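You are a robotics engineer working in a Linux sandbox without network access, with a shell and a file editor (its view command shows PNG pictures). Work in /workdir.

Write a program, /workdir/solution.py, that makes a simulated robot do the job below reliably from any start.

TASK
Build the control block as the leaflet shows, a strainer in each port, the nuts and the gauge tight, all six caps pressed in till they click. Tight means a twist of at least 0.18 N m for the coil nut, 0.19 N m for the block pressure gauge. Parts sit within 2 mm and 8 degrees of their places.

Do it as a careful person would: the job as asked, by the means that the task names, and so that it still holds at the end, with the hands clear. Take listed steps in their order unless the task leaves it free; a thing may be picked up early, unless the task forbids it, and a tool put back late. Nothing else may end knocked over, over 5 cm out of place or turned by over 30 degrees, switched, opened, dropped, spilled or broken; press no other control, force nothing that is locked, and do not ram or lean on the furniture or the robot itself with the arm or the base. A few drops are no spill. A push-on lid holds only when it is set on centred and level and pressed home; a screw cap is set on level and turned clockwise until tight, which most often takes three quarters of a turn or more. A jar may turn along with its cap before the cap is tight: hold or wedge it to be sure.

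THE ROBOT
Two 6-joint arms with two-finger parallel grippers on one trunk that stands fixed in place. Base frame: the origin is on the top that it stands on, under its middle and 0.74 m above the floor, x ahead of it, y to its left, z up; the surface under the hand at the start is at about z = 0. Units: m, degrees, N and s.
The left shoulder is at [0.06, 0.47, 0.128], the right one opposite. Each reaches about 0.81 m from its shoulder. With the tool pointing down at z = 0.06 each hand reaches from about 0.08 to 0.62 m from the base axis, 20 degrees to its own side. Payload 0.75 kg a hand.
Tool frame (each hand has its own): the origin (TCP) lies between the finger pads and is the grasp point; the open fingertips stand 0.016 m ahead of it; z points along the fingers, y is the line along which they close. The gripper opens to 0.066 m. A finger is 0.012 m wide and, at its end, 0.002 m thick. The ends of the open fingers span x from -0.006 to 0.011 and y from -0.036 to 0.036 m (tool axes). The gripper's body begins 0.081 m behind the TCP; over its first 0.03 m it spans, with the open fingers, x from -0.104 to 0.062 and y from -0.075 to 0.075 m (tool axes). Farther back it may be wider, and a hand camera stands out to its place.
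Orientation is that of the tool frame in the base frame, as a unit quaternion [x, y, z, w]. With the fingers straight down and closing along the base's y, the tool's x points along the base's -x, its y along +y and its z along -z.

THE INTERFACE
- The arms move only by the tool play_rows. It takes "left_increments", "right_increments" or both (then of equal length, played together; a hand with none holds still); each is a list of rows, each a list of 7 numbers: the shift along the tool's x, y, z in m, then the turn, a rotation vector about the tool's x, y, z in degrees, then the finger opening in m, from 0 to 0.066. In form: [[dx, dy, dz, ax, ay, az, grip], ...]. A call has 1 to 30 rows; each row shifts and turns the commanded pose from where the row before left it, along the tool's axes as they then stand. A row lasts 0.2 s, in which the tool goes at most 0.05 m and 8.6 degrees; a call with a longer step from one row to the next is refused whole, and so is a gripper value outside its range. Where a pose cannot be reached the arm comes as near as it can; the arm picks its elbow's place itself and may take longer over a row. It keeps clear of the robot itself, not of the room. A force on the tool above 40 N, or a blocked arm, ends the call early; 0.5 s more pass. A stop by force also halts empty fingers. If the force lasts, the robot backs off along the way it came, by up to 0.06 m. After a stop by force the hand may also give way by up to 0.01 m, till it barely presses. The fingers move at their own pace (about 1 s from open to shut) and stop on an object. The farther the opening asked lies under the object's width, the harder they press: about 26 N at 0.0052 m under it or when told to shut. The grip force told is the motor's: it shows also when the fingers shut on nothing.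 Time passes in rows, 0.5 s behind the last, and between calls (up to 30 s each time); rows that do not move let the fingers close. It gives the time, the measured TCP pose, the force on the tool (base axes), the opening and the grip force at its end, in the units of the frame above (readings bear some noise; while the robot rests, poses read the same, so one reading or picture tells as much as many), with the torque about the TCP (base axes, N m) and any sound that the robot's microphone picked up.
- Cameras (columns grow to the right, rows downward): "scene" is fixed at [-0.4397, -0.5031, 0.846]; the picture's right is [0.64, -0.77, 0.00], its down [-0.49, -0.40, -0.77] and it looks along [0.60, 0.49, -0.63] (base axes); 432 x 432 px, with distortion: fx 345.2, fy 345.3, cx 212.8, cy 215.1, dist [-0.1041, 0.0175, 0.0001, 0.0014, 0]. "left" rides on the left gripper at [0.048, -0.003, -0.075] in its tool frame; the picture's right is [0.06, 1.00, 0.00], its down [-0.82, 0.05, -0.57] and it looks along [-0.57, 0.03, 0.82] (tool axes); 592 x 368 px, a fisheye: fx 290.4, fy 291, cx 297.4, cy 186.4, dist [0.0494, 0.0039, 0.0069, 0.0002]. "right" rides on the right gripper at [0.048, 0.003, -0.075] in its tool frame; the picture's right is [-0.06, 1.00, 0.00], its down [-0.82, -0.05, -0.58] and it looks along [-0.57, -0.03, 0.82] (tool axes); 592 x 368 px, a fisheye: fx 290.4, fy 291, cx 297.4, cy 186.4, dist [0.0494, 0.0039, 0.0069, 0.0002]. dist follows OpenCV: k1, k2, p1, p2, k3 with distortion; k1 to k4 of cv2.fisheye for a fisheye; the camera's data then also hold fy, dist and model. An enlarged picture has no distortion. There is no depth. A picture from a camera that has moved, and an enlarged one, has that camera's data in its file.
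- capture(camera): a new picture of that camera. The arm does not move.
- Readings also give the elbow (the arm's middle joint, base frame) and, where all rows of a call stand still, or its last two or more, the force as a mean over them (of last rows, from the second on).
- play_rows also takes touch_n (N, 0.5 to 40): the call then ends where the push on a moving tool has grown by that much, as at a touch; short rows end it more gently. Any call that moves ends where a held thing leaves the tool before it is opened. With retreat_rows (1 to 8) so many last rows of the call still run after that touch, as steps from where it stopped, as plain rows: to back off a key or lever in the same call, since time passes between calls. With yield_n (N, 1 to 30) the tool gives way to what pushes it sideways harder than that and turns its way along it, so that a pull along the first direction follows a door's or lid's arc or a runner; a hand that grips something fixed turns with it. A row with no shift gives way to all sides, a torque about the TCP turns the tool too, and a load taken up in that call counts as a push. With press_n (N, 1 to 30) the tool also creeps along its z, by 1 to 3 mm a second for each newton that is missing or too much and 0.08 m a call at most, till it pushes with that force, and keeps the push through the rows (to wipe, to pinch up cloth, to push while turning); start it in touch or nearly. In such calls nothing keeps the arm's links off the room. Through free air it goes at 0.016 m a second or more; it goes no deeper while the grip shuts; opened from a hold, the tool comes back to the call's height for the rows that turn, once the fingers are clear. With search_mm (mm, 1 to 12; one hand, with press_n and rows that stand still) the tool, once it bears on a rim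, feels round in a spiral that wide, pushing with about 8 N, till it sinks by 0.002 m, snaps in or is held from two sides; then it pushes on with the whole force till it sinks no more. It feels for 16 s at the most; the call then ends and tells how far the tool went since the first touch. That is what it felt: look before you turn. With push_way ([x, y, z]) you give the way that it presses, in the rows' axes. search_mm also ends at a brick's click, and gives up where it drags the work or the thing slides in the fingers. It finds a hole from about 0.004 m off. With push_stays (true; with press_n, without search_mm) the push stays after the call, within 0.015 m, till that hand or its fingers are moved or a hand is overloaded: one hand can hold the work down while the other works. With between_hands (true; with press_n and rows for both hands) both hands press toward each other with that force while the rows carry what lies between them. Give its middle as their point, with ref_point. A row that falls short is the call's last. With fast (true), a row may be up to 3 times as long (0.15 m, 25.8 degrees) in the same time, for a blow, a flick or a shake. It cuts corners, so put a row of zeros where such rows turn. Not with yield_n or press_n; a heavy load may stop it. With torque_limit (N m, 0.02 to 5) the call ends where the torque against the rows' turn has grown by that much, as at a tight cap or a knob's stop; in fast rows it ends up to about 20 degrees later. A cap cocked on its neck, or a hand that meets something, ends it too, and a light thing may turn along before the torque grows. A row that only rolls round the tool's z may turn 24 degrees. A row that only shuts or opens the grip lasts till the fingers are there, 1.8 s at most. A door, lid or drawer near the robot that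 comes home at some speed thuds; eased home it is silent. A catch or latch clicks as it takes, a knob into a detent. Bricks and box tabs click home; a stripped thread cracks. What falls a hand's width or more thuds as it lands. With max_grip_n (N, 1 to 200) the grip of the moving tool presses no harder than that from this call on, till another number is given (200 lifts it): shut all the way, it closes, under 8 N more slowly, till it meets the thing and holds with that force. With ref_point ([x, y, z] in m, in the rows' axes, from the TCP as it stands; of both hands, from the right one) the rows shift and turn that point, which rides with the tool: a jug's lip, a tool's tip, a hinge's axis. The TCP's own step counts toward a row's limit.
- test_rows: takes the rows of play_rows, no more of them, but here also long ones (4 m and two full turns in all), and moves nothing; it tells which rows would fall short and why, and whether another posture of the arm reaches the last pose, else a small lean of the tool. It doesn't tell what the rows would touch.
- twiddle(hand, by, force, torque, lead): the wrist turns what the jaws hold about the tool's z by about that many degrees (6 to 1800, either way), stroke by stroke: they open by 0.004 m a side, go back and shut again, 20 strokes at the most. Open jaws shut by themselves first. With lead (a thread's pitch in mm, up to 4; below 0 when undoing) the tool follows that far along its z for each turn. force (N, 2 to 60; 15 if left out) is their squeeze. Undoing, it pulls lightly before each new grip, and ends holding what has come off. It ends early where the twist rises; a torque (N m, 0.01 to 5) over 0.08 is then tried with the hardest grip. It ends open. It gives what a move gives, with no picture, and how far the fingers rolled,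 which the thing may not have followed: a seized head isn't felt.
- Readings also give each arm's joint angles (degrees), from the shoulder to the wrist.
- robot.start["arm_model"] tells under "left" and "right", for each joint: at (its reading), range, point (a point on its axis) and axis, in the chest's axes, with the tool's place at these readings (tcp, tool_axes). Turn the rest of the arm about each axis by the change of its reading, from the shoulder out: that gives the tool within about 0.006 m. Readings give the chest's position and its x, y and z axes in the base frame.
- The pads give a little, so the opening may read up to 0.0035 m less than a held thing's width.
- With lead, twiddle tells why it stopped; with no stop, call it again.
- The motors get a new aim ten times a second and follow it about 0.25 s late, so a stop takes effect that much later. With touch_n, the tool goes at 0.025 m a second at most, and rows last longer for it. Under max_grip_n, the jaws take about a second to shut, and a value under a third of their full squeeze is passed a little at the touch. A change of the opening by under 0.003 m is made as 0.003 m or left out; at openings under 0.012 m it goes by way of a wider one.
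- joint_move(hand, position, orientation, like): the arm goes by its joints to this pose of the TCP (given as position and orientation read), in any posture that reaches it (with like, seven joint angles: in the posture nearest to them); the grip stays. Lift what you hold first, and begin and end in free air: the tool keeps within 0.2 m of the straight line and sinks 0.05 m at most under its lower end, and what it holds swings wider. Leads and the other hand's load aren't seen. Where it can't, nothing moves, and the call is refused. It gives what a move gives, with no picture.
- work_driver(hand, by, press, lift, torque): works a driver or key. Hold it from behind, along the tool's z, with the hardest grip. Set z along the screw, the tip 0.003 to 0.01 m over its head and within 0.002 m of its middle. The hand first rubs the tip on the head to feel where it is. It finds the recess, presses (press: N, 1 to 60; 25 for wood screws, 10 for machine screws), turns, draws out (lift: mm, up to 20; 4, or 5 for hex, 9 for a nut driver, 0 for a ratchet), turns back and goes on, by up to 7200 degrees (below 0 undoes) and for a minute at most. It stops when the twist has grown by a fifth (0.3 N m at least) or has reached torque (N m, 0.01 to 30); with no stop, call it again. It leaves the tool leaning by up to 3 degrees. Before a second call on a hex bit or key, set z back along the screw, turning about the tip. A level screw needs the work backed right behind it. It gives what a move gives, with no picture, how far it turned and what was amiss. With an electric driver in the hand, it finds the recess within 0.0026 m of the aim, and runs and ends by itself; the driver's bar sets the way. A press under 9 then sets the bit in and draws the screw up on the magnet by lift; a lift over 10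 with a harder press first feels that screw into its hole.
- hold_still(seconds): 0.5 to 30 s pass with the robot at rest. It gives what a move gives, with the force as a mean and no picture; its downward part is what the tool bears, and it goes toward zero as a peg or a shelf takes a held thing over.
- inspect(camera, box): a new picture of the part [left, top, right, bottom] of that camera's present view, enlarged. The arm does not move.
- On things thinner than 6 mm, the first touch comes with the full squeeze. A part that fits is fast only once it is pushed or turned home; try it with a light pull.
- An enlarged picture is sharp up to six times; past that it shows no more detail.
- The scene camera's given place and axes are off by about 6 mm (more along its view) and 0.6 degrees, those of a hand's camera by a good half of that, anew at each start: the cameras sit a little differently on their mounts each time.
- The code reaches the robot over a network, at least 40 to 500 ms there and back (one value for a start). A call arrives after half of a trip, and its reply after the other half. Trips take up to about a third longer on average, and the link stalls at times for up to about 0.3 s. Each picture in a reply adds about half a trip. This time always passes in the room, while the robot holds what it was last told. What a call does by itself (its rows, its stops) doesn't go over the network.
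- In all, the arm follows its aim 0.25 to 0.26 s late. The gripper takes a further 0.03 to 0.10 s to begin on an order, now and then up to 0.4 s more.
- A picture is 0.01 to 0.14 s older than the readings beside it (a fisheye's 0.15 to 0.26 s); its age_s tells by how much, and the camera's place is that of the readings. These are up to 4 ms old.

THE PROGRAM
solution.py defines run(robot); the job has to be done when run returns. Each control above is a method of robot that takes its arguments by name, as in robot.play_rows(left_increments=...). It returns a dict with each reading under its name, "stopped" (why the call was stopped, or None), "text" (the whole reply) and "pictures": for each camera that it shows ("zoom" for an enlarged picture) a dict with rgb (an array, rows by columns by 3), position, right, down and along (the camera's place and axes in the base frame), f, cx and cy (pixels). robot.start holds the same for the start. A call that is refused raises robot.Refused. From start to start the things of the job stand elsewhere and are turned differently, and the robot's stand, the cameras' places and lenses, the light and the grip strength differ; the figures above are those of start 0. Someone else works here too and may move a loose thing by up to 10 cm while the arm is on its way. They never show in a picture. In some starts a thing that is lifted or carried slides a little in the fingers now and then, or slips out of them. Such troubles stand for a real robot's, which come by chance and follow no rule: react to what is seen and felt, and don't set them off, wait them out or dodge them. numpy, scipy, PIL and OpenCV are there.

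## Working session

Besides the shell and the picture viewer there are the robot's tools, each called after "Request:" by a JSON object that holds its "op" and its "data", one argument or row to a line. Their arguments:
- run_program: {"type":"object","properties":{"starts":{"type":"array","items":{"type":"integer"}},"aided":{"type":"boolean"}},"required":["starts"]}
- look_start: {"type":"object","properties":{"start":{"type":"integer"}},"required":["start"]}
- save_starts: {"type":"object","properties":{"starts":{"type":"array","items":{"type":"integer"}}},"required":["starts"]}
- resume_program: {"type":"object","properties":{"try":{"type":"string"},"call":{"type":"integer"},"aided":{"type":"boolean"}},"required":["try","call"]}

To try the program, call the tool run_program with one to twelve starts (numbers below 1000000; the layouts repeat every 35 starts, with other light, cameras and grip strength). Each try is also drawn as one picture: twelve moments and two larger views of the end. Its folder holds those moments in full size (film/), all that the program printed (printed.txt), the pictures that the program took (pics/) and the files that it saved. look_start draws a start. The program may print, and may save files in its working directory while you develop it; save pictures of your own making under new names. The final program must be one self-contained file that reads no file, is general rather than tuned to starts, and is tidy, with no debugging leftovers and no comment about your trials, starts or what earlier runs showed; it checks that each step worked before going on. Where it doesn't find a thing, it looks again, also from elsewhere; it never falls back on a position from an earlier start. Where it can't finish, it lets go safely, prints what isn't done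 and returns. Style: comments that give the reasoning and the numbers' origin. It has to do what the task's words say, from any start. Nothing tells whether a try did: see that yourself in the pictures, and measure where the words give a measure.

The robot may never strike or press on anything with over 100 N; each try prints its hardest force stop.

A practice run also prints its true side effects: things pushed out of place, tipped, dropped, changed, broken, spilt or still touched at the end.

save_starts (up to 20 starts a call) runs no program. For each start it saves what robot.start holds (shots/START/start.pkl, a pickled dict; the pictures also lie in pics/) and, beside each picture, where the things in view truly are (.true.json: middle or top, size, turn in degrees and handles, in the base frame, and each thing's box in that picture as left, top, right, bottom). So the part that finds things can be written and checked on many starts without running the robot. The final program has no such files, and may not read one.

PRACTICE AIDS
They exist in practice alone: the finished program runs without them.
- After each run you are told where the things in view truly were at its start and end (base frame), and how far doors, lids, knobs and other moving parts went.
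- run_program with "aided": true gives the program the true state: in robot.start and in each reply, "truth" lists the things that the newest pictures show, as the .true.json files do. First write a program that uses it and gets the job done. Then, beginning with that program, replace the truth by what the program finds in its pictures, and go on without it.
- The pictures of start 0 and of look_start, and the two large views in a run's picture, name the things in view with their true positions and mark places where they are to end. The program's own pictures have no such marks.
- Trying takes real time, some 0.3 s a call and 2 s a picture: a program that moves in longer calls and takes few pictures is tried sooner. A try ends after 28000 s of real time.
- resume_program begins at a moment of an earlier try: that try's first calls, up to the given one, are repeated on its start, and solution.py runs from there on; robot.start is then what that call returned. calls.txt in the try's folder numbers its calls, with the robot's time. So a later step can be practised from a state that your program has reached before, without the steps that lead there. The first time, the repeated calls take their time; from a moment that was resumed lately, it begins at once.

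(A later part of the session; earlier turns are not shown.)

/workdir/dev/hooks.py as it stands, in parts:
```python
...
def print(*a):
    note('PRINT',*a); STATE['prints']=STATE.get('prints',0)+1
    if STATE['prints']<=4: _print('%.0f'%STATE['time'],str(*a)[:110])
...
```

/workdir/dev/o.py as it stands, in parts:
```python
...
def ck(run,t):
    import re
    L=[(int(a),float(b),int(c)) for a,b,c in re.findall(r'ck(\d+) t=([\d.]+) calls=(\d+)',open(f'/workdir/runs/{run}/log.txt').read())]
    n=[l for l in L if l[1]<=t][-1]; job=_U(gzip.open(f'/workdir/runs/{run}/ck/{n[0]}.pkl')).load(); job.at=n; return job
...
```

View /workdir/tmp/a.png

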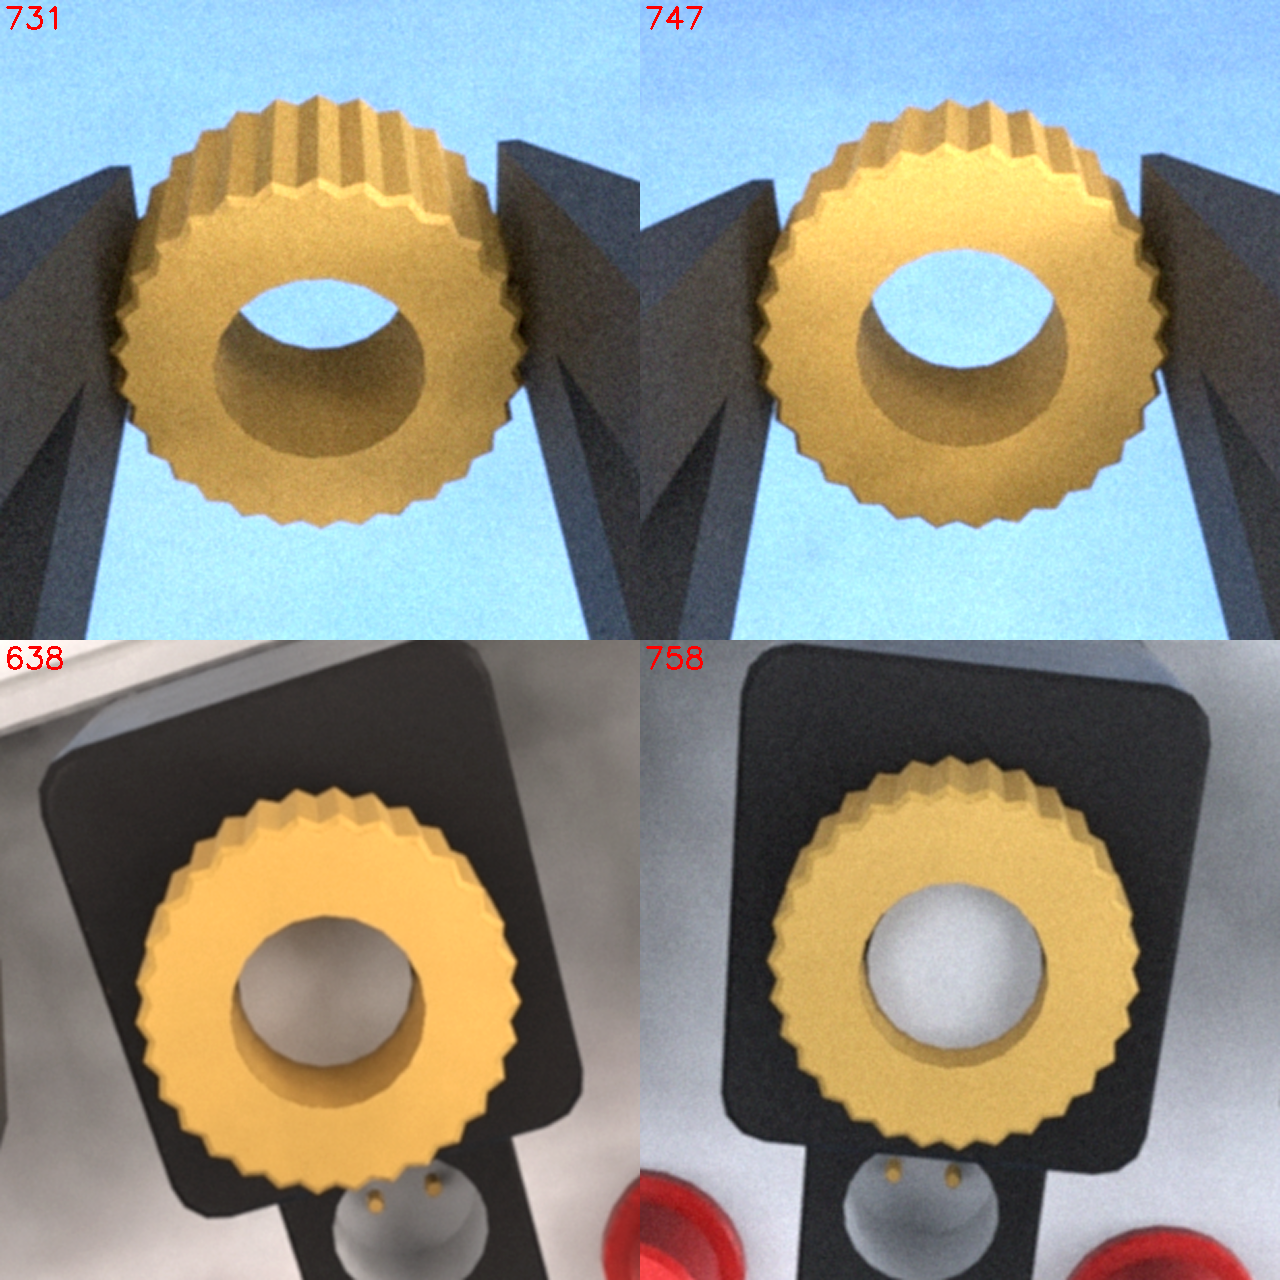

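```bash
cd /workdir && cat dev/src/60_bench.py
```

```text
# ---------------------------------------------------------------- the bench: what is where, and getting about

def looking_at(point, yaw, lean, distance):
    """The tool pose that has `point` in the camera's free field, 18 degrees off the fingers' way."""
    R = downward(yaw, lean)
    return pose(point - R @ (0.048 - distance * np.sin(18 * DEG), 0, distance * np.cos(18 * DEG) - 0.075), R)


def stock(shape):
    """How many of these the leaflet calls for."""
    return 1 if shape is GAUGE else 3


class Bench:
    """The two arms and all that is known about the things on the table."""

    # Looks at the block for the left arm (mirrored for the right): y on the block, yaw, lean, distance.
    # They turn each wrist joint through most of its range, which tells the joints' offsets apart.
    CALIBRATION_LOOKS = ((0.03, -60, 0, 0.27), (0.05, 0, 0, 0.22), (0.06, 80, 0, 0.22), (0.07, 30, 25, 0.22),
                         (0.08, -60, -25, 0.22), (0, -60, 25, 0.25), (0.06, -150, 20, 0.23),
                         (0.06, -200, 0, 0.21), (0.04, -90, 0, 0.19), (0.10, -60, -10, 0.36))

    def __init__(self, robot):
        self.arms = [Arm(robot, hand) for hand in SIDE]
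        self.calibration = Calibration(self.arms)
        self.fixtures, self.stands, self.loose, self.fitted = robot_solids(), {}, [], []
        self.unexplored = [level_slab(0.13)]  # until it has been looked at, all that is low may be taken
        self.out, self.wide, self.searches = set(self.arms), {}, 0

    @property
    def block(self):
        return self.calibration.block

    def solids(self, but=None):
        return self.fixtures + self.unexplored + [
            solid for part in self.loose + self.fitted if part is not but for solid in part.solids()]

    def go(self, arm, T, grip=None):
        """Takes an arm to the pose T, once the other one is out of the way."""
        for other in self.out - {arm}:
            self.park(other)
        self.out.add(arm)
        self.travel(arm, T, arm.grip if grip is None else grip)

    def park(self, arm):
        self.travel(arm, pose((0.3, -0.47 * SIDE[arm.hand], 0.3), downward(0)), arm.grip)
        self.out.discard(arm)

    def travel(self, arm, T, grip):
        balls = np.r_[finger_balls(max(grip, arm.width)), BODY_BALLS]
        if arm.load:
            box = list(itertools.product(*np.linspace(arm.load.shape.low, arm.load.shape.high, 3).T))
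            balls = np.r_[balls, np.c_[apply(arm.load.T, box), np.zeros(len(box))]]
        # With the margin, the slab keeps the hand over any part that someone may have moved meanwhile.
        route = plan_route(arm, T, self.solids() + [level_slab(0.04)], balls)
        arm.grip = grip
        arm.follow(route)

    # ---- learning the arms' errors and the place of the block

    def calibrate(self):
        """Finds the block and views it from many sides with each hand; returns the views."""
        for arm in self.arms:
            arm.sync()
        self.find_block()
        # The leaflet's stand has not been seen yet; it would be beyond the block.
        self.unexplored = [Solid(self.block, (0.16, -0.3, 0), (0.4, 0.3, 0.3))]
        views = []
        for arm in self.arms:
            k, good = -SIDE[arm.hand], 0
            for n, (y, yaw, lean, distance) in enumerate(self.CALIBRATION_LOOKS * 2):
                again = n >= len(self.CALIBRATION_LOOKS)
                if again and good >= 7:
                    break
                self.fixtures = robot_solids() + block_solids(self.block)
                T = looking_at(apply(self.block, (0, y * k, BLOCK_TOP)), (yaw - 20 * again) * DEG * k,
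                               lean * DEG, distance + 0.03 * again)
                try:
                    self.go(arm, within_reach(arm, T))
                except Setback:
                    continue
                view = self.wide[arm] = arm.look()
                expected = inv(view.camera) @ self.block
                fit = search_block(view) or fit_block(view, expected, 0.005, 0.02, (14, 10, 6, 3, 2))
                if fit.share > 0.6 and fit.count > 80:
                    self.calibration.add(view, fit)
                    good += 1
                views.append(view)
            if good < 5:
                raise Setback(f"the {arm.hand} hand does not see the block well enough")
            arm.mount_doubt = 1.5 * MM
        self.fixtures = robot_solids() + block_solids(self.block)
        return views

    def find_block(self):
        """Looks over the ground that both arms reach, then farther afield."""
        for (x, y), arm in itertools.product(((0.32, 0.05), (0.25, 0), (0.32, 0.2), (0.2, 0.2), (0.4, 0.1)), self.arms):
            k = -SIDE[arm.hand]
            try:
                self.go(arm, within_reach(arm, looking_at(np.array([x, y * k, BLOCK_TOP]), -60 * DEG * k, 0, 0.28)))
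            except Setback:
                continue
            view = arm.look()
            fit = search_block(view)
            if fit:
                self.calibration.add(view, fit)
                return
        raise Setback("the block is nowhere to be seen")

    # ---- looking over the table

    def hidden(self, view, camera=None):
        """The pixels in which the fingers, the fixtures or fitted parts stand."""
        return view.covered([solid.corners for solid in self.fixtures] + lumps_of(self.fitted), camera)

    def hiding(self, view, shape, point, but=None):
        """The pixels in which something hides a part at `point`, or may be taken for it."""
        if shape is GAUGE:  # it is as pale as the block
            return self.hidden(view)
        others = [part for part in self.loose + self.fitted if part is not but]
        alike = view.covered(lumps_of(part for part in others if part.shape.colour == shape.colour))
        higher = [np.maximum(solid.corners, (-9, -9, point[2])) for solid in block_solids(self.block) + robot_solids()
                  if solid.high[2] > point[2]]
        in_front = cv2.dilate(telltale(view, shape, alike), np.ones((9, 9), np.uint8))
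        return alike | (view.covered(higher + lumps_of(others)) > in_front)

    def cells(self, step):
        """Places on the table that an arm can get at."""
        X = np.array([(x, y, 0) for x in np.arange(-0.03, 0.63, step) for y in np.arange(-0.6, 0.61, step)])
        X = X[np.min([norm(X - shoulder(hand), axis=1) for hand in SIDE], 0) < 0.68]
        return X[np.min([solid.distance(X) for solid in self.fixtures], 0) > 0.008]

    def open_spots(self, shape, near):
        """Up to seven places on the table, 7 cm apart, with room for a part; those near `near` come first."""
        cells, spots = self.cells(0.02), []
        room = np.min([solid.distance(cells + EZ * 0.01) for solid in self.solids()], 0) - shape.span
        appeal = np.minimum(room, 0.04) - 0.12 * norm((cells - near) * (2, 1, 0), axis=1)
        appeal[room < 0.01] = -np.inf
        while len(spots) < 7 and np.isfinite(appeal.max()):
            spots.append(cells[appeal.argmax()])
            appeal[norm(cells - spots[-1], axis=1) < 0.07] = -np.inf
        return spots

    def in_sight(self, view, camera, cells):
        """On which cells a part would be seen whole, and not too much aslant."""
        hidden = np.pad(self.hidden(view, camera)[::4, ::4], 1, constant_values=1)
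        hidden = cv2.dilate(hidden, np.ones((7, 7), np.uint8))
        seen = unit(camera[:3, 3] - cells)[:, 2] > np.cos(42 * DEG)
        for z in (0, 0.03):
            Y = np.maximum(apply(inv(camera), cells + EZ * z), (-9, -9, MM))
            at = np.clip(view.pixels(Y) / 4 + 1, 0, len(hidden) - 1).astype(int)
            seen &= hidden[at[:, 1], at[:, 0]] == 0
        return seen

    def scan(self, cells, interest, distance=0.32):
        """Yields wide views, each time the one that shows the most unseen interest for the least travel."""
        options, solids = [], self.solids()
        for arm, x, y in itertools.product(self.arms, (0.05, 0.18, 0.31, 0.44, 0.55), (0, 0.12, 0.25, 0.38, 0.5)):
            for yaw in np.arange(8) * 45 * DEG + self.searches:  # each search looks from new sides
                T = within_reach(arm, looking_at(np.array([x, -y * SIDE[arm.hand], 0]), yaw, -10 * DEG, distance))
                q, view = arm.joints_for(T), self.wide[arm]
                if arm.allows(q) and clearance(arm, q[None], WIDE_HAND, solids) > 0.025:
                    options.append((arm, T, q, self.in_sight(view, T @ view.in_tool, cells)))
        while options:
            gains = [interest[seen].sum() / (1 + 2 * (arm not in self.out) + np.abs(q - arm.q).max() / 2)
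                     for arm, _, q, seen in options]
            arm, T, q, seen = options.pop(int(np.argmax(gains)))
            if interest[seen].sum() < 2:
                return
            try:
                self.go(arm, T, OPEN)
            except Setback:
                continue
            view = arm.look()
            interest = interest * ~self.in_sight(view, view.camera, cells)
            yield view

    def survey(self, views):
        """Completes the calibration's views to a map of the leaflet, the rack and the parts."""
        cells = self.cells(0.025)
        unseen = ~np.any([self.in_sight(view, view.camera, cells) for view in views], 0)
        self.map_anew(views + list(itertools.islice(self.scan(cells, unseen * 1.0), 16)))

    def map_anew(self, views):
        """Places the leaflet and the rack by views of the whole table, and then the parts round them."""
        self.fixtures = robot_solids() + block_solids(self.block)
        for name, size, level, solids in (("leaflet", LEAFLET_FOOT, 0, leaflet_solids),
                                          ("rack", RACK_SIZE, 0.01, rack_solids)):
            sights = ((view, colour_masks(view, self.hidden(view))) for view in views)
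            T, before = find_footprint(sights, self.block, size, level), self.stands.get(name, [])
            # The task has things moved by up to 10 cm, so a farther match is some other pale thing.
            if T is not None and all(norm(solids(T)[0].middle - old.middle) < 0.12 for old in before):
                self.stands[name] = solids(T)
            self.fixtures += self.stands.get(name, [])
            note('stand', name, T is not None and T[:3, 3], T is not None and '%.0f' % (heading(T[:, 0]) / DEG))  #D
        if "leaflet" in self.stands:
            self.unexplored = []
        for view in views:
            self.update(view)

    def missing(self, shape):
        known = self.loose + self.fitted + [arm.load for arm in self.arms if arm.load]
        return stock(shape) - sum(part.shape is shape for part in known)

    def look_anew(self, point, distance, before):
        """A view of a point with a clear line of sight, unlike the views `before`, for little travel; or None."""
        options, solids = [], self.solids()
        for arm, yaw, lean in itertools.product(self.arms, np.arange(12) * 30 * DEG, (10 * DEG, -10 * DEG)):
            T = within_reach(arm, looking_at(point, yaw + self.searches, lean, distance))
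            q, ray = arm.joints_for(T), unit(apply(T, arm.lens[:3, 3]) - point)
            if arm.allows(q) and clearance(arm, q[None], WIDE_HAND, solids) > 0.02 and apply(inv(T), point)[0] < 0.03:
                line = point + np.linspace(0.025, 0.15, 12)[:, None] * ray
                gap = min(0.02, *(solid.distance(line).min() for solid in solids if solid not in self.unexplored))
                novelty = min([0.7] + [angle_between(ray, view.camera[:3, 3] - point) for view in before])
                travel = 0.25 * (arm not in self.out) + 0.03 * np.abs(q - arm.q).max()
                options.append((novelty + 30 * gap - travel, arm, T))
        for _, arm, T in sorted(options, key=lambda option: -option[0])[:6]:
            try:
                self.go(arm, T, OPEN)
            except Setback:
                continue
            return arm.look(point, distance / 2.5)

    def over_block(self):
        """Yields two views each of both ends of the block and of its middle."""
        for y in (0.085, -0.085, 0):
            views = []
            while len(views) < 2 and (view := self.look_anew(apply(self.block, (0, y, BLOCK_TOP)), 0.26, views)):
                views.append(view)
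                yield view

    def search(self, shape, near=None):
        """Looks for missing parts of a shape: round the point `near`, on the block, then all over the table."""
        cells, views, studied = self.cells(0.02), [], []
        interest = np.ones(len(cells))
        if near is not None:
            interest += 200 * np.exp(-norm((cells - near)[:, :2], axis=1) / 0.05)
        self.searches += 1
        # The part may hang on the stems.
        self.unexplored.append(Solid(self.block, (-0.02, -0.06, 0), (0.05, 0.12, STEM_TOP + shape.span)))
        table = self.scan(cells, interest, 0.28)
        for view in itertools.chain(itertools.islice(table, 3), self.over_block(), table):
            views.append(view)
            self.update(view)
            for point in self.strays(view, shape, cells):
                if self.missing(shape) > 0 and all(norm(point - other) > 0.025 for other in studied):
                    studied.append(point)
                    self.study(shape, view, point)
            if self.missing(shape) <= 0:
                break
        self.unexplored.pop()
        if self.missing(shape) > 0:  # the leaflet and the rack stand loose; the part may lie where one of them was
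            self.map_anew(views)

    def strays(self, view, shape, cells):
        """Places within reach where the picture shows the shape's colour and no known thing explains it."""
        motley = self.stands.get("leaflet", []) + robot_solids()  # these show the parts' colours themselves
        hidden = self.hiding(view, shape, EZ) | view.covered([solid.corners for solid in motley])
        eye, points = view.camera[:3, 3], []
        for blob in stray_blobs(view, shape, hidden, eye[2]):
            line = np.linspace(eye, view.on_level(blob.centre, 0)[0], 100)
            gaps = np.min([solid.distance(line) for solid in self.fixtures + [level_slab(0)] if not solid.round], 0)
            point = line[np.argmax(gaps < 0.5 * shape.span)]
            if norm((cells - point)[:, :2], axis=1).min() < 0.08 and unit(eye - point)[2] > 0.6:
                points.append(point)
        return points

    def study(self, shape, view, point, leaning=False):
        """Follows up what a view shows towards `point`, and takes it into the map if it has that shape.

        Each further view adds a line of sight, so the next one can be aimed at where these cross.
        A part that is thought to be `leaning` on something is not explained by a rest on the table.
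        """
        note('study', shape.name, point)  #D
        views, eyes, points, blobs = [view], [view.camera[:3, 3]], [point], []
        while len(blobs) < 3 and len(views) < 3 + len(eyes) and len(views) < 7:
            view = self.look_anew(point, 0.18 + shape.span, views)
            if view is None:
                break
            views.append(view)
            if not leaning:
                self.update(view)
                if self.missing(shape) <= 0:
                    return
            view.hidden, eye, matches = self.hiding(view, shape, point), view.camera[:3, 3], []
            for blob in stray_blobs(view, shape, view.hidden, apply(inv(view.camera), point)[2]):
                seen = view.on_level(blob.centre, point[2])[0]
                middle = crossing(eyes + [eye], points + [seen])
                off = norm(np.cross(middle - eye, unit(seen - eye))) + 0.1 * norm(middle - point)
                if off < 0.4 * shape.span + 0.008 and -0.01 < middle[2] < 0.17:
                    matches.append((off, blob, seen, middle))
            if matches:
                _, blob, seen, middle = min(matches, key=lambda match: match[0])
                blobs += [blob] * int(norm(middle - point) < 0.035)  # farther off, the frame may cut it
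                eyes, points, point = eyes + [eye], points + [seen], middle
            note('  aim', len(matches), point, view=view)  #D
        part = len(blobs) > 1 and explain_perched(blobs, shape, point[2])
        if part:
            self.loose.append(part)

    def reconsider(self, part):
        """Forgets a part and what lies next to it, and looks there anew."""
        view = self.look_anew(part.middle, 0.22, [])
        for other in self.loose:
            other.weight *= norm(other.middle - part.middle) > 0.06
        self.loose.remove(part)
        if view:
            self.update(view)

    def update(self, view):
        """Takes a view into the map of loose parts."""
        hidden = self.hidden(view)
        masks = colour_masks(view, hidden)
        found = [part for part in find_parts(view, masks, hidden) if part.weight > 0.3]
        for part in self.loose[:]:
            pixels, showing = part.showing(view, hidden)
            # From afar, the arm's remaining error may shift a small part's picture by half its size.
            if showing > 0.5 and unit(view.camera[:3, 3] - part.middle)[2] > 0.7:
                if masks["table"][cv2.dilate(np.uint8(pixels), np.ones((7, 7), np.uint8)) > hidden].mean() > 0.9:
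                    self.loose.remove(part)
        for part in sorted(found, key=lambda part: part.weight):
            rivals = [other for other in self.loose
                      if norm((other.middle - part.middle)[:2]) < 0.55 * (other.shape.span + part.shape.span)]
            if all(other.weight * 0.8 < part.weight for other in rivals):
                self.loose = [other for other in self.loose if other not in rivals] + [part]
        for shape in SHAPES:  # there are no spare parts, so the least well seen of too many is stale or false
            for _ in range(-self.missing(shape)):
                self.loose.remove(min((part for part in self.loose if part.shape is shape),
                                      key=lambda part: (part in found, part.weight)))

    def confirm(self, view, planned):
        """The part that a close view shows where `planned` was expected, measured finely."""
        planned.weight, shape = 0, planned.shape
        if planned.rest != PERCHED:
            self.update(view)
        for part in self.loose:
            if part.shape is shape and part.rest == planned.rest and norm(part.middle - planned.middle) < 0.015:
                if shape.reversible and planned.T[:3, 2] @ part.T[:3, 2] < 0:
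                    part.T = part.T @ shape.flip
                if shape.round:
                    part.T = pose(part.T[:3, 3], swing(planned.T[:3, 2], part.T[:3, 2]) @ planned.T[:3, :3])
                if norm(rotvec(inv(planned.T) @ part.T)) > 15 * DEG:
                    break
                view.hidden = self.hiding(view, shape, part.middle, part)
                before = part.T  #D
                fit = part.refit(view, 3 * MM, 2 * MM, 0.1, (24, 14, 8, 4, 3))
                note('confirm', fit, offset(pose(part.middle), part.T @ inv(before if part is planned else planned.T) @ pose(part.middle)), 'new' * (part is not planned), view=view, fit=(shape, fit.T))  #D
                if fit.share > 0.5:
                    part.settle(view.camera[:3, 3])
                    return part
                self.loose.remove(part)
                if part.rest != PERCHED:  # it has the silhouette of that rest, but not its edges
                    self.study(shape, view, part.middle, leaning=True)
                break
        raise Setback(f"the {shape.name} is not as it was seen before")
```

```bash
cd /workdir && cat dev/src/50_detect.py; ls runs/*/log.txt | tr '\n' ' ' | sed 's#runs/##g; s#/log.txt##g'; head -c 1500 $(ls runs/*/log.txt | tail -1)
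```

```text
# ---------------------------------------------------------------- finding things on the table

TABLE_COLOUR = np.array([124, 158, 189])  # the blue mat's usual shade, for pictures that show little of it


def colour_masks(view, hidden):
    """Sorts the pixels by colour relative to the table's, which takes out exposure and colour cast.

    `warm` and `green` are logarithms of colour ratios. Measured in pictures under many lights:
    table 0, 0; grey 0.43, 0; brass 1.2, 0.15; yellow 1.6, 0.5; red 1.5, -0.55; green 0.15, 0.65.
    """
    rgb = view.rgb.astype(np.float32) + 8  # the offset calms the noise in dark pixels
    few = rgb[::4, ::4][hidden[::4, ::4] == 0]
    r, g, b = few.T
    few = few[(b > 1.2 * r) & (b > g) & (g > 70) & (g * g > 0.87 * r * b)]  # not the block's violet-blue plate
    r, light, b = np.log(rgb / np.float32(np.median(few, 0) if len(few) > 300 else TABLE_COLOUR)).transpose(2, 0, 1)
    warm, green = r - b, light - (r + b) / 2
    masks = {"green": (green > 0.22) & (warm < 0.6),
             "red": (green < -0.2) & (warm > 0.6),
             "yellow": (warm > 0.6) & (green > np.maximum(0.15, 0.3 * (warm - 0.43))),
             "black": (warm < 0.7) & (green < 0.22) & ((light < -1.2) | (light < -0.5) & (warm > 0.27))}
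    coloured = np.any(list(masks.values()), 0)
    masks["brass"] = (warm > 0.65) & ~coloured
    masks["metal"] = (warm > 0.24) & ~coloured | masks["yellow"]  # overexposed brass looks yellow
    masks["table"] = (np.abs(warm) < 0.2) & (np.abs(green) < 0.1) & (light > -0.9)
    return {name: (mask & (hidden == 0)).astype(np.uint8) for name, mask in masks.items()}


PERCHED = -1  # the rest of a part that lies on something or against it, at any angle


def underside(shape, T):
    """The level on which a part at the pose T rests: the table's or the block's top, if it is near one."""
    low = apply(T, shape.corners)[:, 2].min()
    return next((level for level in (0, BLOCK_TOP + Calibration.FOOT) if -6 * MM < low - level < 2.5 * MM), low)


class Part:
    """A loose part at the pose T, lying in its shape's rest number `rest`; `weight` is how well it was seen."""

    def __init__(self, shape, T, rest=0, weight=0.0):
        self.shape, self.T, self.rest, self.weight = shape, T, rest, weight

    @property
    def middle(self):
        return apply(self.T, self.shape.middle)

    def lumps(self):
        return [apply(self.T, lump) for lump in self.shape.lumps]

    def solids(self):
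        return [Solid(self.T, lump.min(0), lump.max(0), self.shape.round) for lump in self.shape.lumps]

    def refit(self, view, sideways, upward, angle, reaches):
        """Fits the part's pose to the picture, with these doubts; only a perched part may tilt."""
        seen_from, T, middle = inv(view.camera), self.T, self.middle
        tilt = angle if self.rest == PERCHED else 1e-4
        fit = self.shape.fit(view, lambda x: seen_from @ pivoted(middle, nudge(x)) @ T,
                             (sideways, sideways, upward, tilt, tilt, angle), reaches)
        self.T = view.camera @ fit.T
        return fit

    def settle(self, eye):
        """Slides the part along the line of sight, where it is least well placed, onto the level under it."""
        ray, low = eye - self.middle, apply(self.T, self.shape.corners)[:, 2].min()
        self.T = moved(self.T, ray / ray[2] * (underside(self.shape, self.T) - low))

    def showing(self, view, hidden):
        """The pixels of the part's silhouette that are not hidden, and their share of the whole."""
        silhouette = view.cover(self.lumps(), view.camera) > 0
        Y = apply(inv(view.camera) @ self.T, self.shape.corners)
        if Y[:, 2].min() < 0.01 or not silhouette.any():
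            return silhouette, 0.0
        uv = np.float32(view.pixels(Y))
        framed, whole = (cv2.contourArea(cv2.convexHull(corners)) for corners in (uv.clip(0, view.size - 1), uv))
        pixels = silhouette & (hidden == 0)
        return pixels, framed / whole * pixels.sum() / silhouette.sum()


def lumps_of(parts):
    return [lump for part in parts for lump in part.lumps()]


class Blob:
    """A patch of one colour in a picture, which may go on behind the pixels `hidden`."""

    def __init__(self, view, contour, hidden):
        self.view, self.hidden = view, hidden
        self.pixels = cv2.drawContours(np.zeros_like(hidden), [contour], 0, 1, -1) > hidden
        self.centre = np.array(cv2.minEnclosingCircle(contour)[0])

    def slide(self, parts):
        """Moves each part on its own level to where its silhouette covers the blob best; returns the overlaps."""
        view, shape, seen_from, overlaps = self.view, parts[0].shape, inv(self.view.camera), []
        zoom = 16 * view.on_level(self.centre, parts[0].middle[2])[1] / (shape.span * view.f)
        window = np.c_[np.eye(2) * zoom, 40 - zoom * self.centre]  # the part fills about 32 px of 80
        inside, unknown = (cv2.warpAffine(np.float32(mask), window, (80, 80), borderValue=border)
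                           for mask, border in ((self.pixels, 0), (self.hidden, 1)))
        outside = np.maximum(1 - inside - unknown, 0)
        for part in parts:
            middle, stamp = part.middle, np.zeros((56, 56), np.uint8)
            T = seen_from @ moved(part.T, view.on_level(self.centre, middle[2])[0] - middle)
            for lump in shape.lumps:
                uv = (view.pixels(apply(T, lump)) - self.centre) * zoom + 28
                cv2.fillConvexPoly(stamp, cv2.convexHull(np.round(uv * 8).astype(np.int32)), 255, cv2.LINE_8, 3)
            stamp = cv2.blur(stamp, (3, 3)).astype(np.float32) ** 2 / 255 ** 2  # takes off the drawn border
            hit, miss = (cv2.matchTemplate(mask, stamp, cv2.TM_CCORR) for mask in (inside, outside))
            _, best, _, at = cv2.minMaxLoc(hit / (inside.sum() + miss + 1e-6))
            part.T = moved(part.T, view.on_level(self.centre + (np.array(at) - 12) / zoom, middle[2])[0] - middle)
            overlaps.append(best)
        return np.array(overlaps)

    def refit(self, part, upward):
        """Fits the part to the edges; returns that fit, a score of edges and overlap, and how much shows."""
        reach = max(4, 0.16 * part.shape.span * self.view.f / norm(part.middle - self.view.camera[:3, 3]))
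        fit = part.refit(self.view, 4 * MM, upward, 0.2, np.geomspace(reach, 3, 4))
        pixels, showing = part.showing(self.view, self.hidden)
        return fit, (pixels & self.pixels).sum() / ((pixels | self.pixels).sum() + 1) * (0.5 + 0.5 * fit.score), showing


def promising(parts, overlaps, most):
    """The numbers of the guesses that overlap best, without those that lie much as a better one does."""
    chosen = []
    for n in np.argsort(-overlaps):
        if overlaps[n] < max(0.55, overlaps.max() - 0.1) or len(chosen) == most:
            break
        if all(norm(rotvec(inv(parts[k].T) @ parts[n].T)) > 45 * DEG for k in chosen):
            chosen.append(n)
    return chosen


def both_ways(part):
    """Yields the part and then, where it has been fitted meanwhile, a coil with its terminal at the other end."""
    yield part
    if part.shape is COIL:  # its body fits equally well both ways up
        yield Part(COIL, part.T @ COIL.flip, COIL.FLIPPED_RESTS[part.rest])


def explain_blob(blob, shapes):
    """The part at rest on the table that explains the blob best by silhouette and edges, or None."""
    best, best_score = None, 0.5
    for shape in shapes:
        parts = [Part(shape, pose(R=rz(yaw)) @ lying, rest) for rest, lying in enumerate(shape.rests)
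                 for yaw in np.arange(1 if shape.spins(rest) else 18) * 20 * DEG]
        for n in promising(parts, blob.slide(parts), 5):
            for part in both_ways(parts[n]):
                fit, score, showing = blob.refit(part, 0.01 * MM)
                score += 0.03 * (part.rest == 0)
                if score > best_score and fit.share > 0.45:
                    # A half-hidden part is easily taken for another one, or for lying another way.
                    part.weight = (score * showing) ** 3 / norm(part.middle - blob.view.camera[:3, 3])
                    best, best_score = part if showing > 0.6 else None, score
    return best


def crossing(eyes, points):
    """The point nearest to the lines from each eye through its point."""
    across = [np.eye(3) - np.outer(ray, ray) for ray in unit(np.subtract(points, eyes))]
    return np.linalg.solve(sum(across) + 0.01 * np.eye(3),
                           sum(A @ eye for A, eye in zip(across, eyes)) + 0.01 * np.mean(points, 0))


def explain_perched(blobs, shape, level):
    """The part, at any angle and near the given level, that explains its blobs in several pictures; or None."""
    eyes = [blob.view.camera[:3, 3] for blob in blobs]
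    middle = crossing(eyes, [blob.view.on_level(blob.centre, level)[0] for blob in blobs])
    turns = [rz(yaw) @ ry(tilt) @ rz(spin) for tilt in np.arange(13) * 15 * DEG
             for yaw in np.linspace(0, 2 * np.pi, 1 + int(20 * np.sin(tilt)), endpoint=False)
             for spin in np.arange(1 if shape.round else 16) * 22.5 * DEG]
    guesses = [[Part(shape, pose(middle - R @ shape.middle, R), PERCHED) for R in turns] for _ in blobs]
    overlaps = np.mean([blob.slide(parts) for blob, parts in zip(blobs, guesses)], 0)
    best = None
    for n in promising(guesses[0], overlaps, 8):
        part = guesses[0][n]
        part.T = moved(part.T, crossing(eyes, [parts[n].middle for parts in guesses]) - part.middle)
        scores = [blob.refit(part, 2 * MM)[1] for blob in blobs * 2]
        part.weight = np.mean(scores[len(blobs):])
        if part.weight > (best.weight if best else 0.45) and underside(shape, part.T) > -0.01:
            best = part
    if best:
        best.settle(np.mean(eyes, 0))
    note('perched', middle, '%.2f' % overlaps.max(), best and best.middle, best and '%.2f' % best.weight)  #D
    return best


def contours_of(mask, noise=3, gaps=3, specks=3):
    """The outlines of a mask's patches, once noise, gaps and then specks of these sizes (px) are gone."""
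    for operation, size in ((cv2.MORPH_OPEN, noise), (cv2.MORPH_CLOSE, gaps), (cv2.MORPH_OPEN, specks)):
        mask = cv2.morphologyEx(mask, operation, np.ones((int(size) | 1,) * 2, np.uint8))
        contours = cv2.findContours(mask, cv2.RETR_EXTERNAL, cv2.CHAIN_APPROX_SIMPLE)[0]
        if operation == cv2.MORPH_CLOSE:  # a bore or a label belongs to its part
            cv2.drawContours(mask, contours, -1, 1, -1)
    return contours


def find_parts(view, masks, hidden):
    """All parts that rest on the table in the picture."""
    found = []
    for colour in ("red", "yellow", "green", "black", "metal"):
        for contour in contours_of(masks[colour]):
            centre, radius = cv2.minEnclosingCircle(contour)
            place, depth = view.on_level(centre, 0.01)
            ray = view.camera[:3, 3] - place
            area, radius = cv2.contourArea(contour) * (depth / view.f) ** 2, radius * depth / view.f
            if area < 80 * MM ** 2 or norm(ray) > 0.6 or ray[2] < 0.55 * norm(ray):
                continue
            blob = Blob(view, contour, hidden)
            brass = masks["brass"][blob.pixels].sum() / (blob.pixels.sum() + 1)
            brass_fits = {NUT: brass > 0.25, STRAINER: 0.05 < brass < 0.75}
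            shapes = [shape for shape in SHAPES if shape.colour == colour and brass_fits.get(shape, True)
                      and area > 0.4 * shape.span ** 2 and radius < 1.6 * shape.span]
            part = explain_blob(blob, shapes)
            if part:
                found.append(part)
    return found


def telltale(view, shape, hidden):
    """The pixels of a colour that gives the shape away, even against the grey block."""
    return colour_masks(view, hidden)["brass" if shape in (NUT, STRAINER) else shape.colour]


def stray_blobs(view, shape, hidden, distance):
    """Patches of the shape's telltale colour that are about as large as it is at this distance."""
    mask, span = telltale(view, shape, hidden), shape.span * view.f / distance
    if shape is STRAINER:  # only its two rims are brass
        contours = [cv2.convexHull(contour) for contour in contours_of(mask, 1, 1.5 * span, 1)]
    else:
        contours = contours_of(mask, 3, 0.2 * span, 0.25 * span)
    return [Blob(view, contour, hidden) for contour in contours
            if cv2.contourArea(contour) > 0.25 * span ** 2 and cv2.minEnclosingCircle(contour)[1] < 2 * span]


def find_footprint(sights, frame, size, level):
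    """The pose of a pale rectangle of known size with bare table round it, or None.

    `sights` are views with their colour masks. They vote on a map round `frame`, near and steep
    views the most; a vote for the table counts double, as a pale pixel may only hide it.
    """
    step, count, band = 0.0025, 440, 6
    grid = (np.dstack(np.meshgrid(np.arange(count), np.arange(count), [0], indexing="ij"))
            - (count / 2, count / 2, 0)) * step
    votes = np.zeros((2, count, count))
    for view, masks in sights:
        Y = apply(inv(view.camera) @ frame, grid + EZ * level)
        weight = (view.camera[2, 3] / norm(Y, axis=2) ** 2) ** 3 * (Y[..., 2] > 0.02)
        at = view.pixels(np.maximum(Y, (-9, -9, 0.02))).astype(np.float32)
        votes += [share * weight * cv2.remap(masks[name], at, None, cv2.INTER_NEAREST)
                  for name, share in (("metal", 1), ("table", 2))]
    evidence = np.float32((votes[0] - votes[1]) / (votes.sum(0) + 1))
    half, best = np.array(size) / 2 / step, (0.3, None)
    reach = np.arange(-int(norm(half)) - band, int(norm(half)) + band + 1)
    offsets = np.dstack(np.meshgrid(reach, reach, indexing="ij"))
    for yaw in np.arange(-20, 21) * DEG:
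        beyond = (np.abs(offsets @ rz(yaw)[:2, :2]) - half).max(2)
        stamp = np.float32(np.clip(-beyond, -1, 1) * (np.abs(beyond) < band))
        score = cv2.filter2D(evidence, -1, stamp / np.abs(stamp).sum(), borderType=cv2.BORDER_CONSTANT)
        if score.max() > best[0]:
            best = score.max(), frame @ pose(grid[np.unravel_index(score.argmax(), score.shape)], rz(yaw))
    return best[1]
018_start0 018_start10 018_start3 018_start4 019_start0 020_start0 020_start5 021_start0 021_start1 021_start2 022_start0 022_start1 022_start2 023_start0 023_start1 023_start2 023_start3 023_start4 023_start5 023_start6 023_start7 023_start8 023_start9 024_start3 025_start10 026_start10 026_start11 026_start12 026_start13 026_start14 026_start15 026_start16 026_start3 026_start8 026_start9 027_start10 027_start11 027_start12 027_start13 027_start14 027_start15 027_start16 027_start17 027_start18 027_start19 027_start2 027_start8 028_start35 028_start36 028_start37 028_start38 028_start39 028_start40 028_start41 028_start42 028_start43 028_start44 028_start49 028_start54 029_start45 029_start46 029_start47 029_start48 029_start50 029_start51 029_start52 029_start53 029_start71 029_start74 029_start79 029_start84 030_start84 032_start24 033_start24 034_start20 034_start22 034_start23      ck0 t=0.0 calls=0
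 184 stand leaflet [577.9 -21.1 0.7] 2
 184 stand rack [364.4 -327.2 0.7] 0
     ck1 t=183.7 calls=83

 184 PICK strainer 0 right [173.8 -130.1 11.0] rest0 lean0 w14 e2
 216 confirm#37 139/0.93 [0.5 -0.1 1.4 -0.0 -0.0 -0.0] new
 223 grasp [-0.3 0.3 -0.2] 1 [-0.4 0.4 0.2] 1 w12.6/13.8
 226 exam#38 110/0.73 [0.1 0.3 -1.6 0.0 -0.0 -0.0] n0

 226 TO seat [286.6 35.1] lean0
 230 exam#39 112/0.74 [-0.2 -0.3 -0.4 -0.1 0.1 0.0] n0
 236 lower [-0.0 -0.2 -0.6] 3 0.1°
 239 peck [0.2 0.7 -0.3] [0.6 0.1 -2.0] [0.8 0.0 -5.4]
 241 down [0.7 0.3 20.3] 2.3
 245 seat#40 29/0.71 [0.6 0.5 -0.5 0.0 0.0 -0.0]
     ck2 t=244.6 calls=109

 245 FINISH strainer
     ck3 t=244.6 calls=109

 245 PICK strainer 1 right [350.4 -458.0 11.0] rest0 lean0 w14 e2
 256 confirm#41 139/0.93 [-0.7 1.2 1.5 0.0 0.0 -0.0] new
 265 grasp [0.1 -0.2 0.2] 1 [-0.3 -0.1 -0.5] 2 w12.3/13.8
 267 exam#42 109/0.72 [0.8 -0.1 -1.9 -0.0 0.4 -0.0] n0

 267 TO seat [287.0 -29.9] lean0
 272 exam#43 101/0.67 [0.6 0.8 0.2 -0.0 -0.1 0.0] n0
 276 lower [0.2 0.0 -0.3] 1 0.1°
 278 peck [0.4 -0.2 0.3] [-0.9 0.1 -3.6] [-0.9 0.3 -7.3]
 280 down [-0.8 0.3 19.4] 1.4
 284 seat#44 29/0.69 [-0.3 0.6 0.6 0.0 -0.0 -0.0]
     ck4 t=283.8 calls=133

 284 FINISH strainer
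     ck5 t=283.8 calls=133

 284 PICK strainer 2 right [406.7 -63.0 11.0] rest0 lean10 w14 e3
 293 PRINT strainer: the strainer is not as it was seen before
     ck6 t=296.6 calls=137
     ck7 t=299.3 calls=139

 299 PICK strainer 2 right [458.6 -44.3 11.0] res
```

```bash
cd /workdir && python3 - <<'EOF'
import glob,re,collections
H=[];N=collections.Counter();G=collections.Counter();odd=[]
for f in sorted(glob.glob('runs/0*/log.txt')):
    if int(f[5:8])<23: continue
    cur=None;after=False;strokes=None
    for l in open(f):
        w=l.split()
        if len(w)<2: continue
        if w[1]=='PICK':
            cur=w[2]
            if cur in('nut','strainer','spacer') and 'rest0' not in l: odd.append((f,l.strip()))
        if w[1]=='down' : after=True
        if w[1].startswith('seat#') and after:
            after=False
            if cur=='nut': H.append((float(re.findall(r'\[(.*?)\]',l)[0].split()[2]),f,w[0]))
        if w[1]=='FINISH':
            kind=w[2]; strokes=0 if kind in('nut','gauge') else None
        if w[1]=='stroke' and strokes is not None: strokes+=1
        if w[1]=='nip' and strokes is not None:
            (N if kind=='nut' else G)[strokes]+=1; strokes=None
H.sort(); print(len(H)); print(H[:6]); print(H[-4:])
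import numpy as np; print(np.percentile([h[0] for h in H],[1,10,50,90,99]))
print('nut',sorted(N.items())); print('gauge',sorted(G.items()))
for o in odd: print(o)
EOF
```

```text
162
[(-2.8, 'runs/026_start10/log.txt', '1904'), (0.3, 'runs/026_start3/log.txt', '2591'), (0.9, 'runs/026_start8/log.txt', '1698'), (1.0, 'runs/026_start11/log.txt', '2292'), (4.8, 'runs/027_start19/log.txt', '2119'), (5.2, 'runs/027_start10/log.txt', '1169')]
[(6.7, 'runs/028_start38/log.txt', '1015'), (6.7, 'runs/029_start45/log.txt', '1187'), (6.8, 'runs/028_start42/log.txt', '1103'), (6.9, 'runs/027_start12/log.txt', '1284')]
[0.666 5.6   6.1   6.49  6.739]
nut [(1, 4), (3, 1), (4, 1), (7, 143), (8, 7)]
gauge [(1, 3), (5, 57), (6, 1)]
('runs/026_start10/log.txt', '256 PICK strainer 0 right [325.8 -102.7] rest-1 lean46')
('runs/026_start10/log.txt', '329 PICK strainer 0 right [209.8 -29.2] rest1 lean40')
('runs/026_start10/log.txt', '764 PICK spacer 1 left [316.5 36.9] rest-1 lean14')
('runs/026_start11/log.txt', '298 PICK strainer 1 left [151.9 228.8] rest1 lean0')
('runs/026_start11/log.txt', '336 PICK strainer 1 left [170.6 120.0] rest1 lean45')
('runs/026_start11/log.txt', '405 PICK strainer 0 right [412.7 -57.3] rest1 lean10')
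('runs/026_start11/log.txt', '430 PICK strainer 0 right [422.1 -151.2] rest1 lean0')
('runs/026_start11/log.txt', '457 PICK strainer 0 right [169.9 -180.2] rest1 lean40')
('runs/026_start11/log.txt', '463 PICK strainer 0 right [169.1 -182.1] rest1 lean10')
('runs/026_start11/log.txt', '499 PICK strainer 0 right [170.5 -179.9] rest1 lean40')
('runs/026_start12/log.txt', '272 PICK strainer 2 right [350.4 -32.1] rest-1 lean41')
('runs/026_start12/log.txt', '959 PICK spacer 2 left [318.7 95.3] rest-1 lean23')
('runs/026_start12/log.txt', '1069 PICK spacer 1 left [346.2 98.0] rest-1 lean19')
('runs/026_start13/log.txt', '808 PICK spacer 0 left [249.6 110.3] rest-1 lean31')
('runs/026_start14/log.txt', '280 PICK strainer 2 right [172.5 -97.4] rest1 lean40')
('runs/026_start14/log.txt', '306 PICK strainer 2 right [191.4 -78.3] rest1 lean40')
('runs/026_start14/log.txt', '371 PICK strainer 0 right [187.0 -16.6] rest1 lean0')
('runs/026_start14/log.txt', '376 PICK strainer 0 right [197.0 -68.2] rest1 lean10')
('runs/026_start14/log.txt', '383 PICK strainer 0 right [197.0 -67.8] rest1 lean0')
('runs/026_start14/log.txt', '386 PICK strainer 0 right [197.0 -67.8] rest1 lean10')
('runs/026_start14/log.txt', '410 PICK strainer 0 right [188.4 -160.3] rest1 lean40')
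('runs/026_start15/log.txt', '512 PICK strainer 1 left [232.0 130.0] rest1 lean10')
('runs/026_start15/log.txt', '739 PICK strainer 0 left [231.6 129.7] rest1 lean10')
('runs/026_start15/log.txt', '1006 PICK strainer 0 right [130.8 -59.8] rest1 lean45')
('runs/026_start15/log.txt', '1288 PICK strainer 1 left [130.7 -58.7] rest1 lean0')
('runs/026_start15/log.txt', '1551 PICK strainer 1 left [189.9 120.1] rest1 lean40')
('runs/026_start16/log.txt', '797 PICK spacer 2 left [315.8 -5.0] rest-1 lean0')
('runs/026_start16/log.txt', '852 PICK spacer 2 right [190.0 -0.2] rest1 lean45')
('runs/026_start3/log.txt', '275 PICK strainer 1 left [270.6 123.5] rest-1 lean0')
('runs/026_start3/log.txt', '349 PICK strainer 0 left [190.0 40.0] rest1 lean50')
('runs/026_start3/log.txt', '434 PICK strainer 1 left [218.8 9.3] rest1 lean10')
('runs/026_start3/log.txt', '440 PICK strainer 1 right [219.2 9.8] rest1 lean14')
('runs/026_start3/log.txt', '488 PICK strainer 1 right [189.9 -100.4] rest1 lean40')
('runs/026_start8/log.txt', '284 PICK strainer 1 right [181.1 -53.0] rest1 lean45')
('runs/026_start8/log.txt', '292 PICK strainer 0 right [235.5 -152.0] rest1 lean10')
('runs/026_start8/log.txt', '321 PICK strainer 0 right [170.4 -119.7] rest1 lean40')
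('runs/026_start8/log.txt', '330 PICK strainer 1 right [182.2 -53.5] rest1 lean45')
('runs/026_start8/log.txt', '340 PICK strainer 0 left [172.8 -120.6] rest1 lean10')
('runs/026_start8/log.txt', '384 PICK strainer 0 left [190.9 139.9] rest1 lean45')
('runs/026_start8/log.txt', '788 PICK spacer 2 left [341.0 86.1] rest-1 lean10')
('runs/026_start8/log.txt', '823 PICK spacer 2 left [341.6 86.1] rest-1 lean10')
('runs/026_start8/log.txt', '863 PICK spacer 2 left [341.5 84.9] rest-1 lean10')
('runs/026_start8/log.txt', '930 PICK spacer 2 right [190.2 20.3] rest1 lean45')
('runs/026_start8/log.txt', '948 PICK spacer 2 right [184.4 24.6] rest1 lean0')
('runs/026_start8/log.txt', '978 PICK spacer 2 right [189.7 -140.1] rest1 lean50')
('runs/026_start8/log.txt', '983 PICK spacer 2 right [192.7 -137.0] rest1 lean45')
('runs/026_start8/log.txt', '993 PICK spacer 2 right [192.4 -137.5] rest1 lean50')
('runs/027_start19/log.txt', '729 PICK strainer 2 right [291.7 -100.3 61.5] rest-1 lean36 w14 e10')
('runs/029_start45/log.txt', '294 PICK strainer 2 right [17.0 -211.1 6.9] rest1 lean0 w14 e16')
('runs/029_start45/log.txt', '324 PICK strainer 2 right [170.5 -100.7 6.9] rest1 lean45 w14 e11')
('runs/029_start53/log.txt', '280 PICK strainer 1 right [390.8 -10.4 6.9] rest1 lean20 w14 e20')
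('runs/029_start53/log.txt', '311 PICK strainer 1 left [412.3 -8.8 6.9] rest1 lean20 w22 e18')
('runs/029_start53/log.txt', '346 PICK strainer 1 left [149.9 178.8 6.9] rest1 lean45 w14 e11')
```

```bash
cd /workdir && cat dev/build.py | head -80; ls dev/*.py | tr '\n' ' '; sed -n 1,200p dev/debug.py 2>/dev/null | head -120
```

```text
import glob,sys,re
src=sorted(glob.glob('/workdir/dev/src/*.py'))
txt='\n\n'.join(open(f).read().rstrip('\n')+'\n' for f in src)
open('/workdir/dev/lib.py','w').write(txt)
mode=sys.argv[1] if len(sys.argv)>1 else ''
if mode=='x':   # final: strip debug lines
    out=''.join(l for l in txt.splitlines(True) if not l.rstrip().endswith('#D'))
    out=re.sub(r'\b(m0|m1) = ','',out)
    open('/workdir/solution.py','w').write(out)
if mode=='d':   # dev: library + hooks in one file (frozen per run); optional resume checkpoint and extra code file
    extra=open(sys.argv[3]).read() if len(sys.argv)>3 else ''
    open('/workdir/solution.py','w').write(txt+'\n\nRESUME=%r\n'%(sys.argv[2] if len(sys.argv)>2 else '')+open('/workdir/dev/hooks.py').read()+extra)
dev/ba0.py dev/ba1.py dev/build.py dev/e1.py dev/e2.py dev/ed.py dev/fitter.py dev/geo.py dev/h.py dev/hooks.py dev/k1.py dev/k2.py dev/kin.py dev/lib.py dev/lib_v1.py dev/lib_v4.py dev/lib_v7b.py dev/lint.py dev/o.py dev/t1.py dev/t10.py dev/t11.py dev/t12.py dev/t13.py dev/t14.py dev/t15.py dev/t16.py dev/t17.py dev/t18.py dev/t19.py dev/t2.py dev/t20.py dev/t21.py dev/t22.py dev/t3.py dev/t30.py dev/t31.py dev/t32.py dev/t33.py dev/t34.py dev/t35.py dev/t36.py dev/t37.py dev/t38.py dev/t39.py dev/t4.py dev/t40.py dev/t41.py dev/t42.py dev/t43.py dev/t44.py dev/t45.py dev/t46.py dev/t47.py dev/t48.py dev/t49.py dev/t5.py dev/t50.py dev/t51.py dev/t52.py dev/t53.py dev/t54.py dev/t55.py dev/t56.py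 dev/t6.py dev/t7.py dev/t8.py dev/t9.py dev/vis0.py dev/x.py dev/x_24.py dev/x_drop.py dev/x_gauge.py dev/x_survey.py 
```

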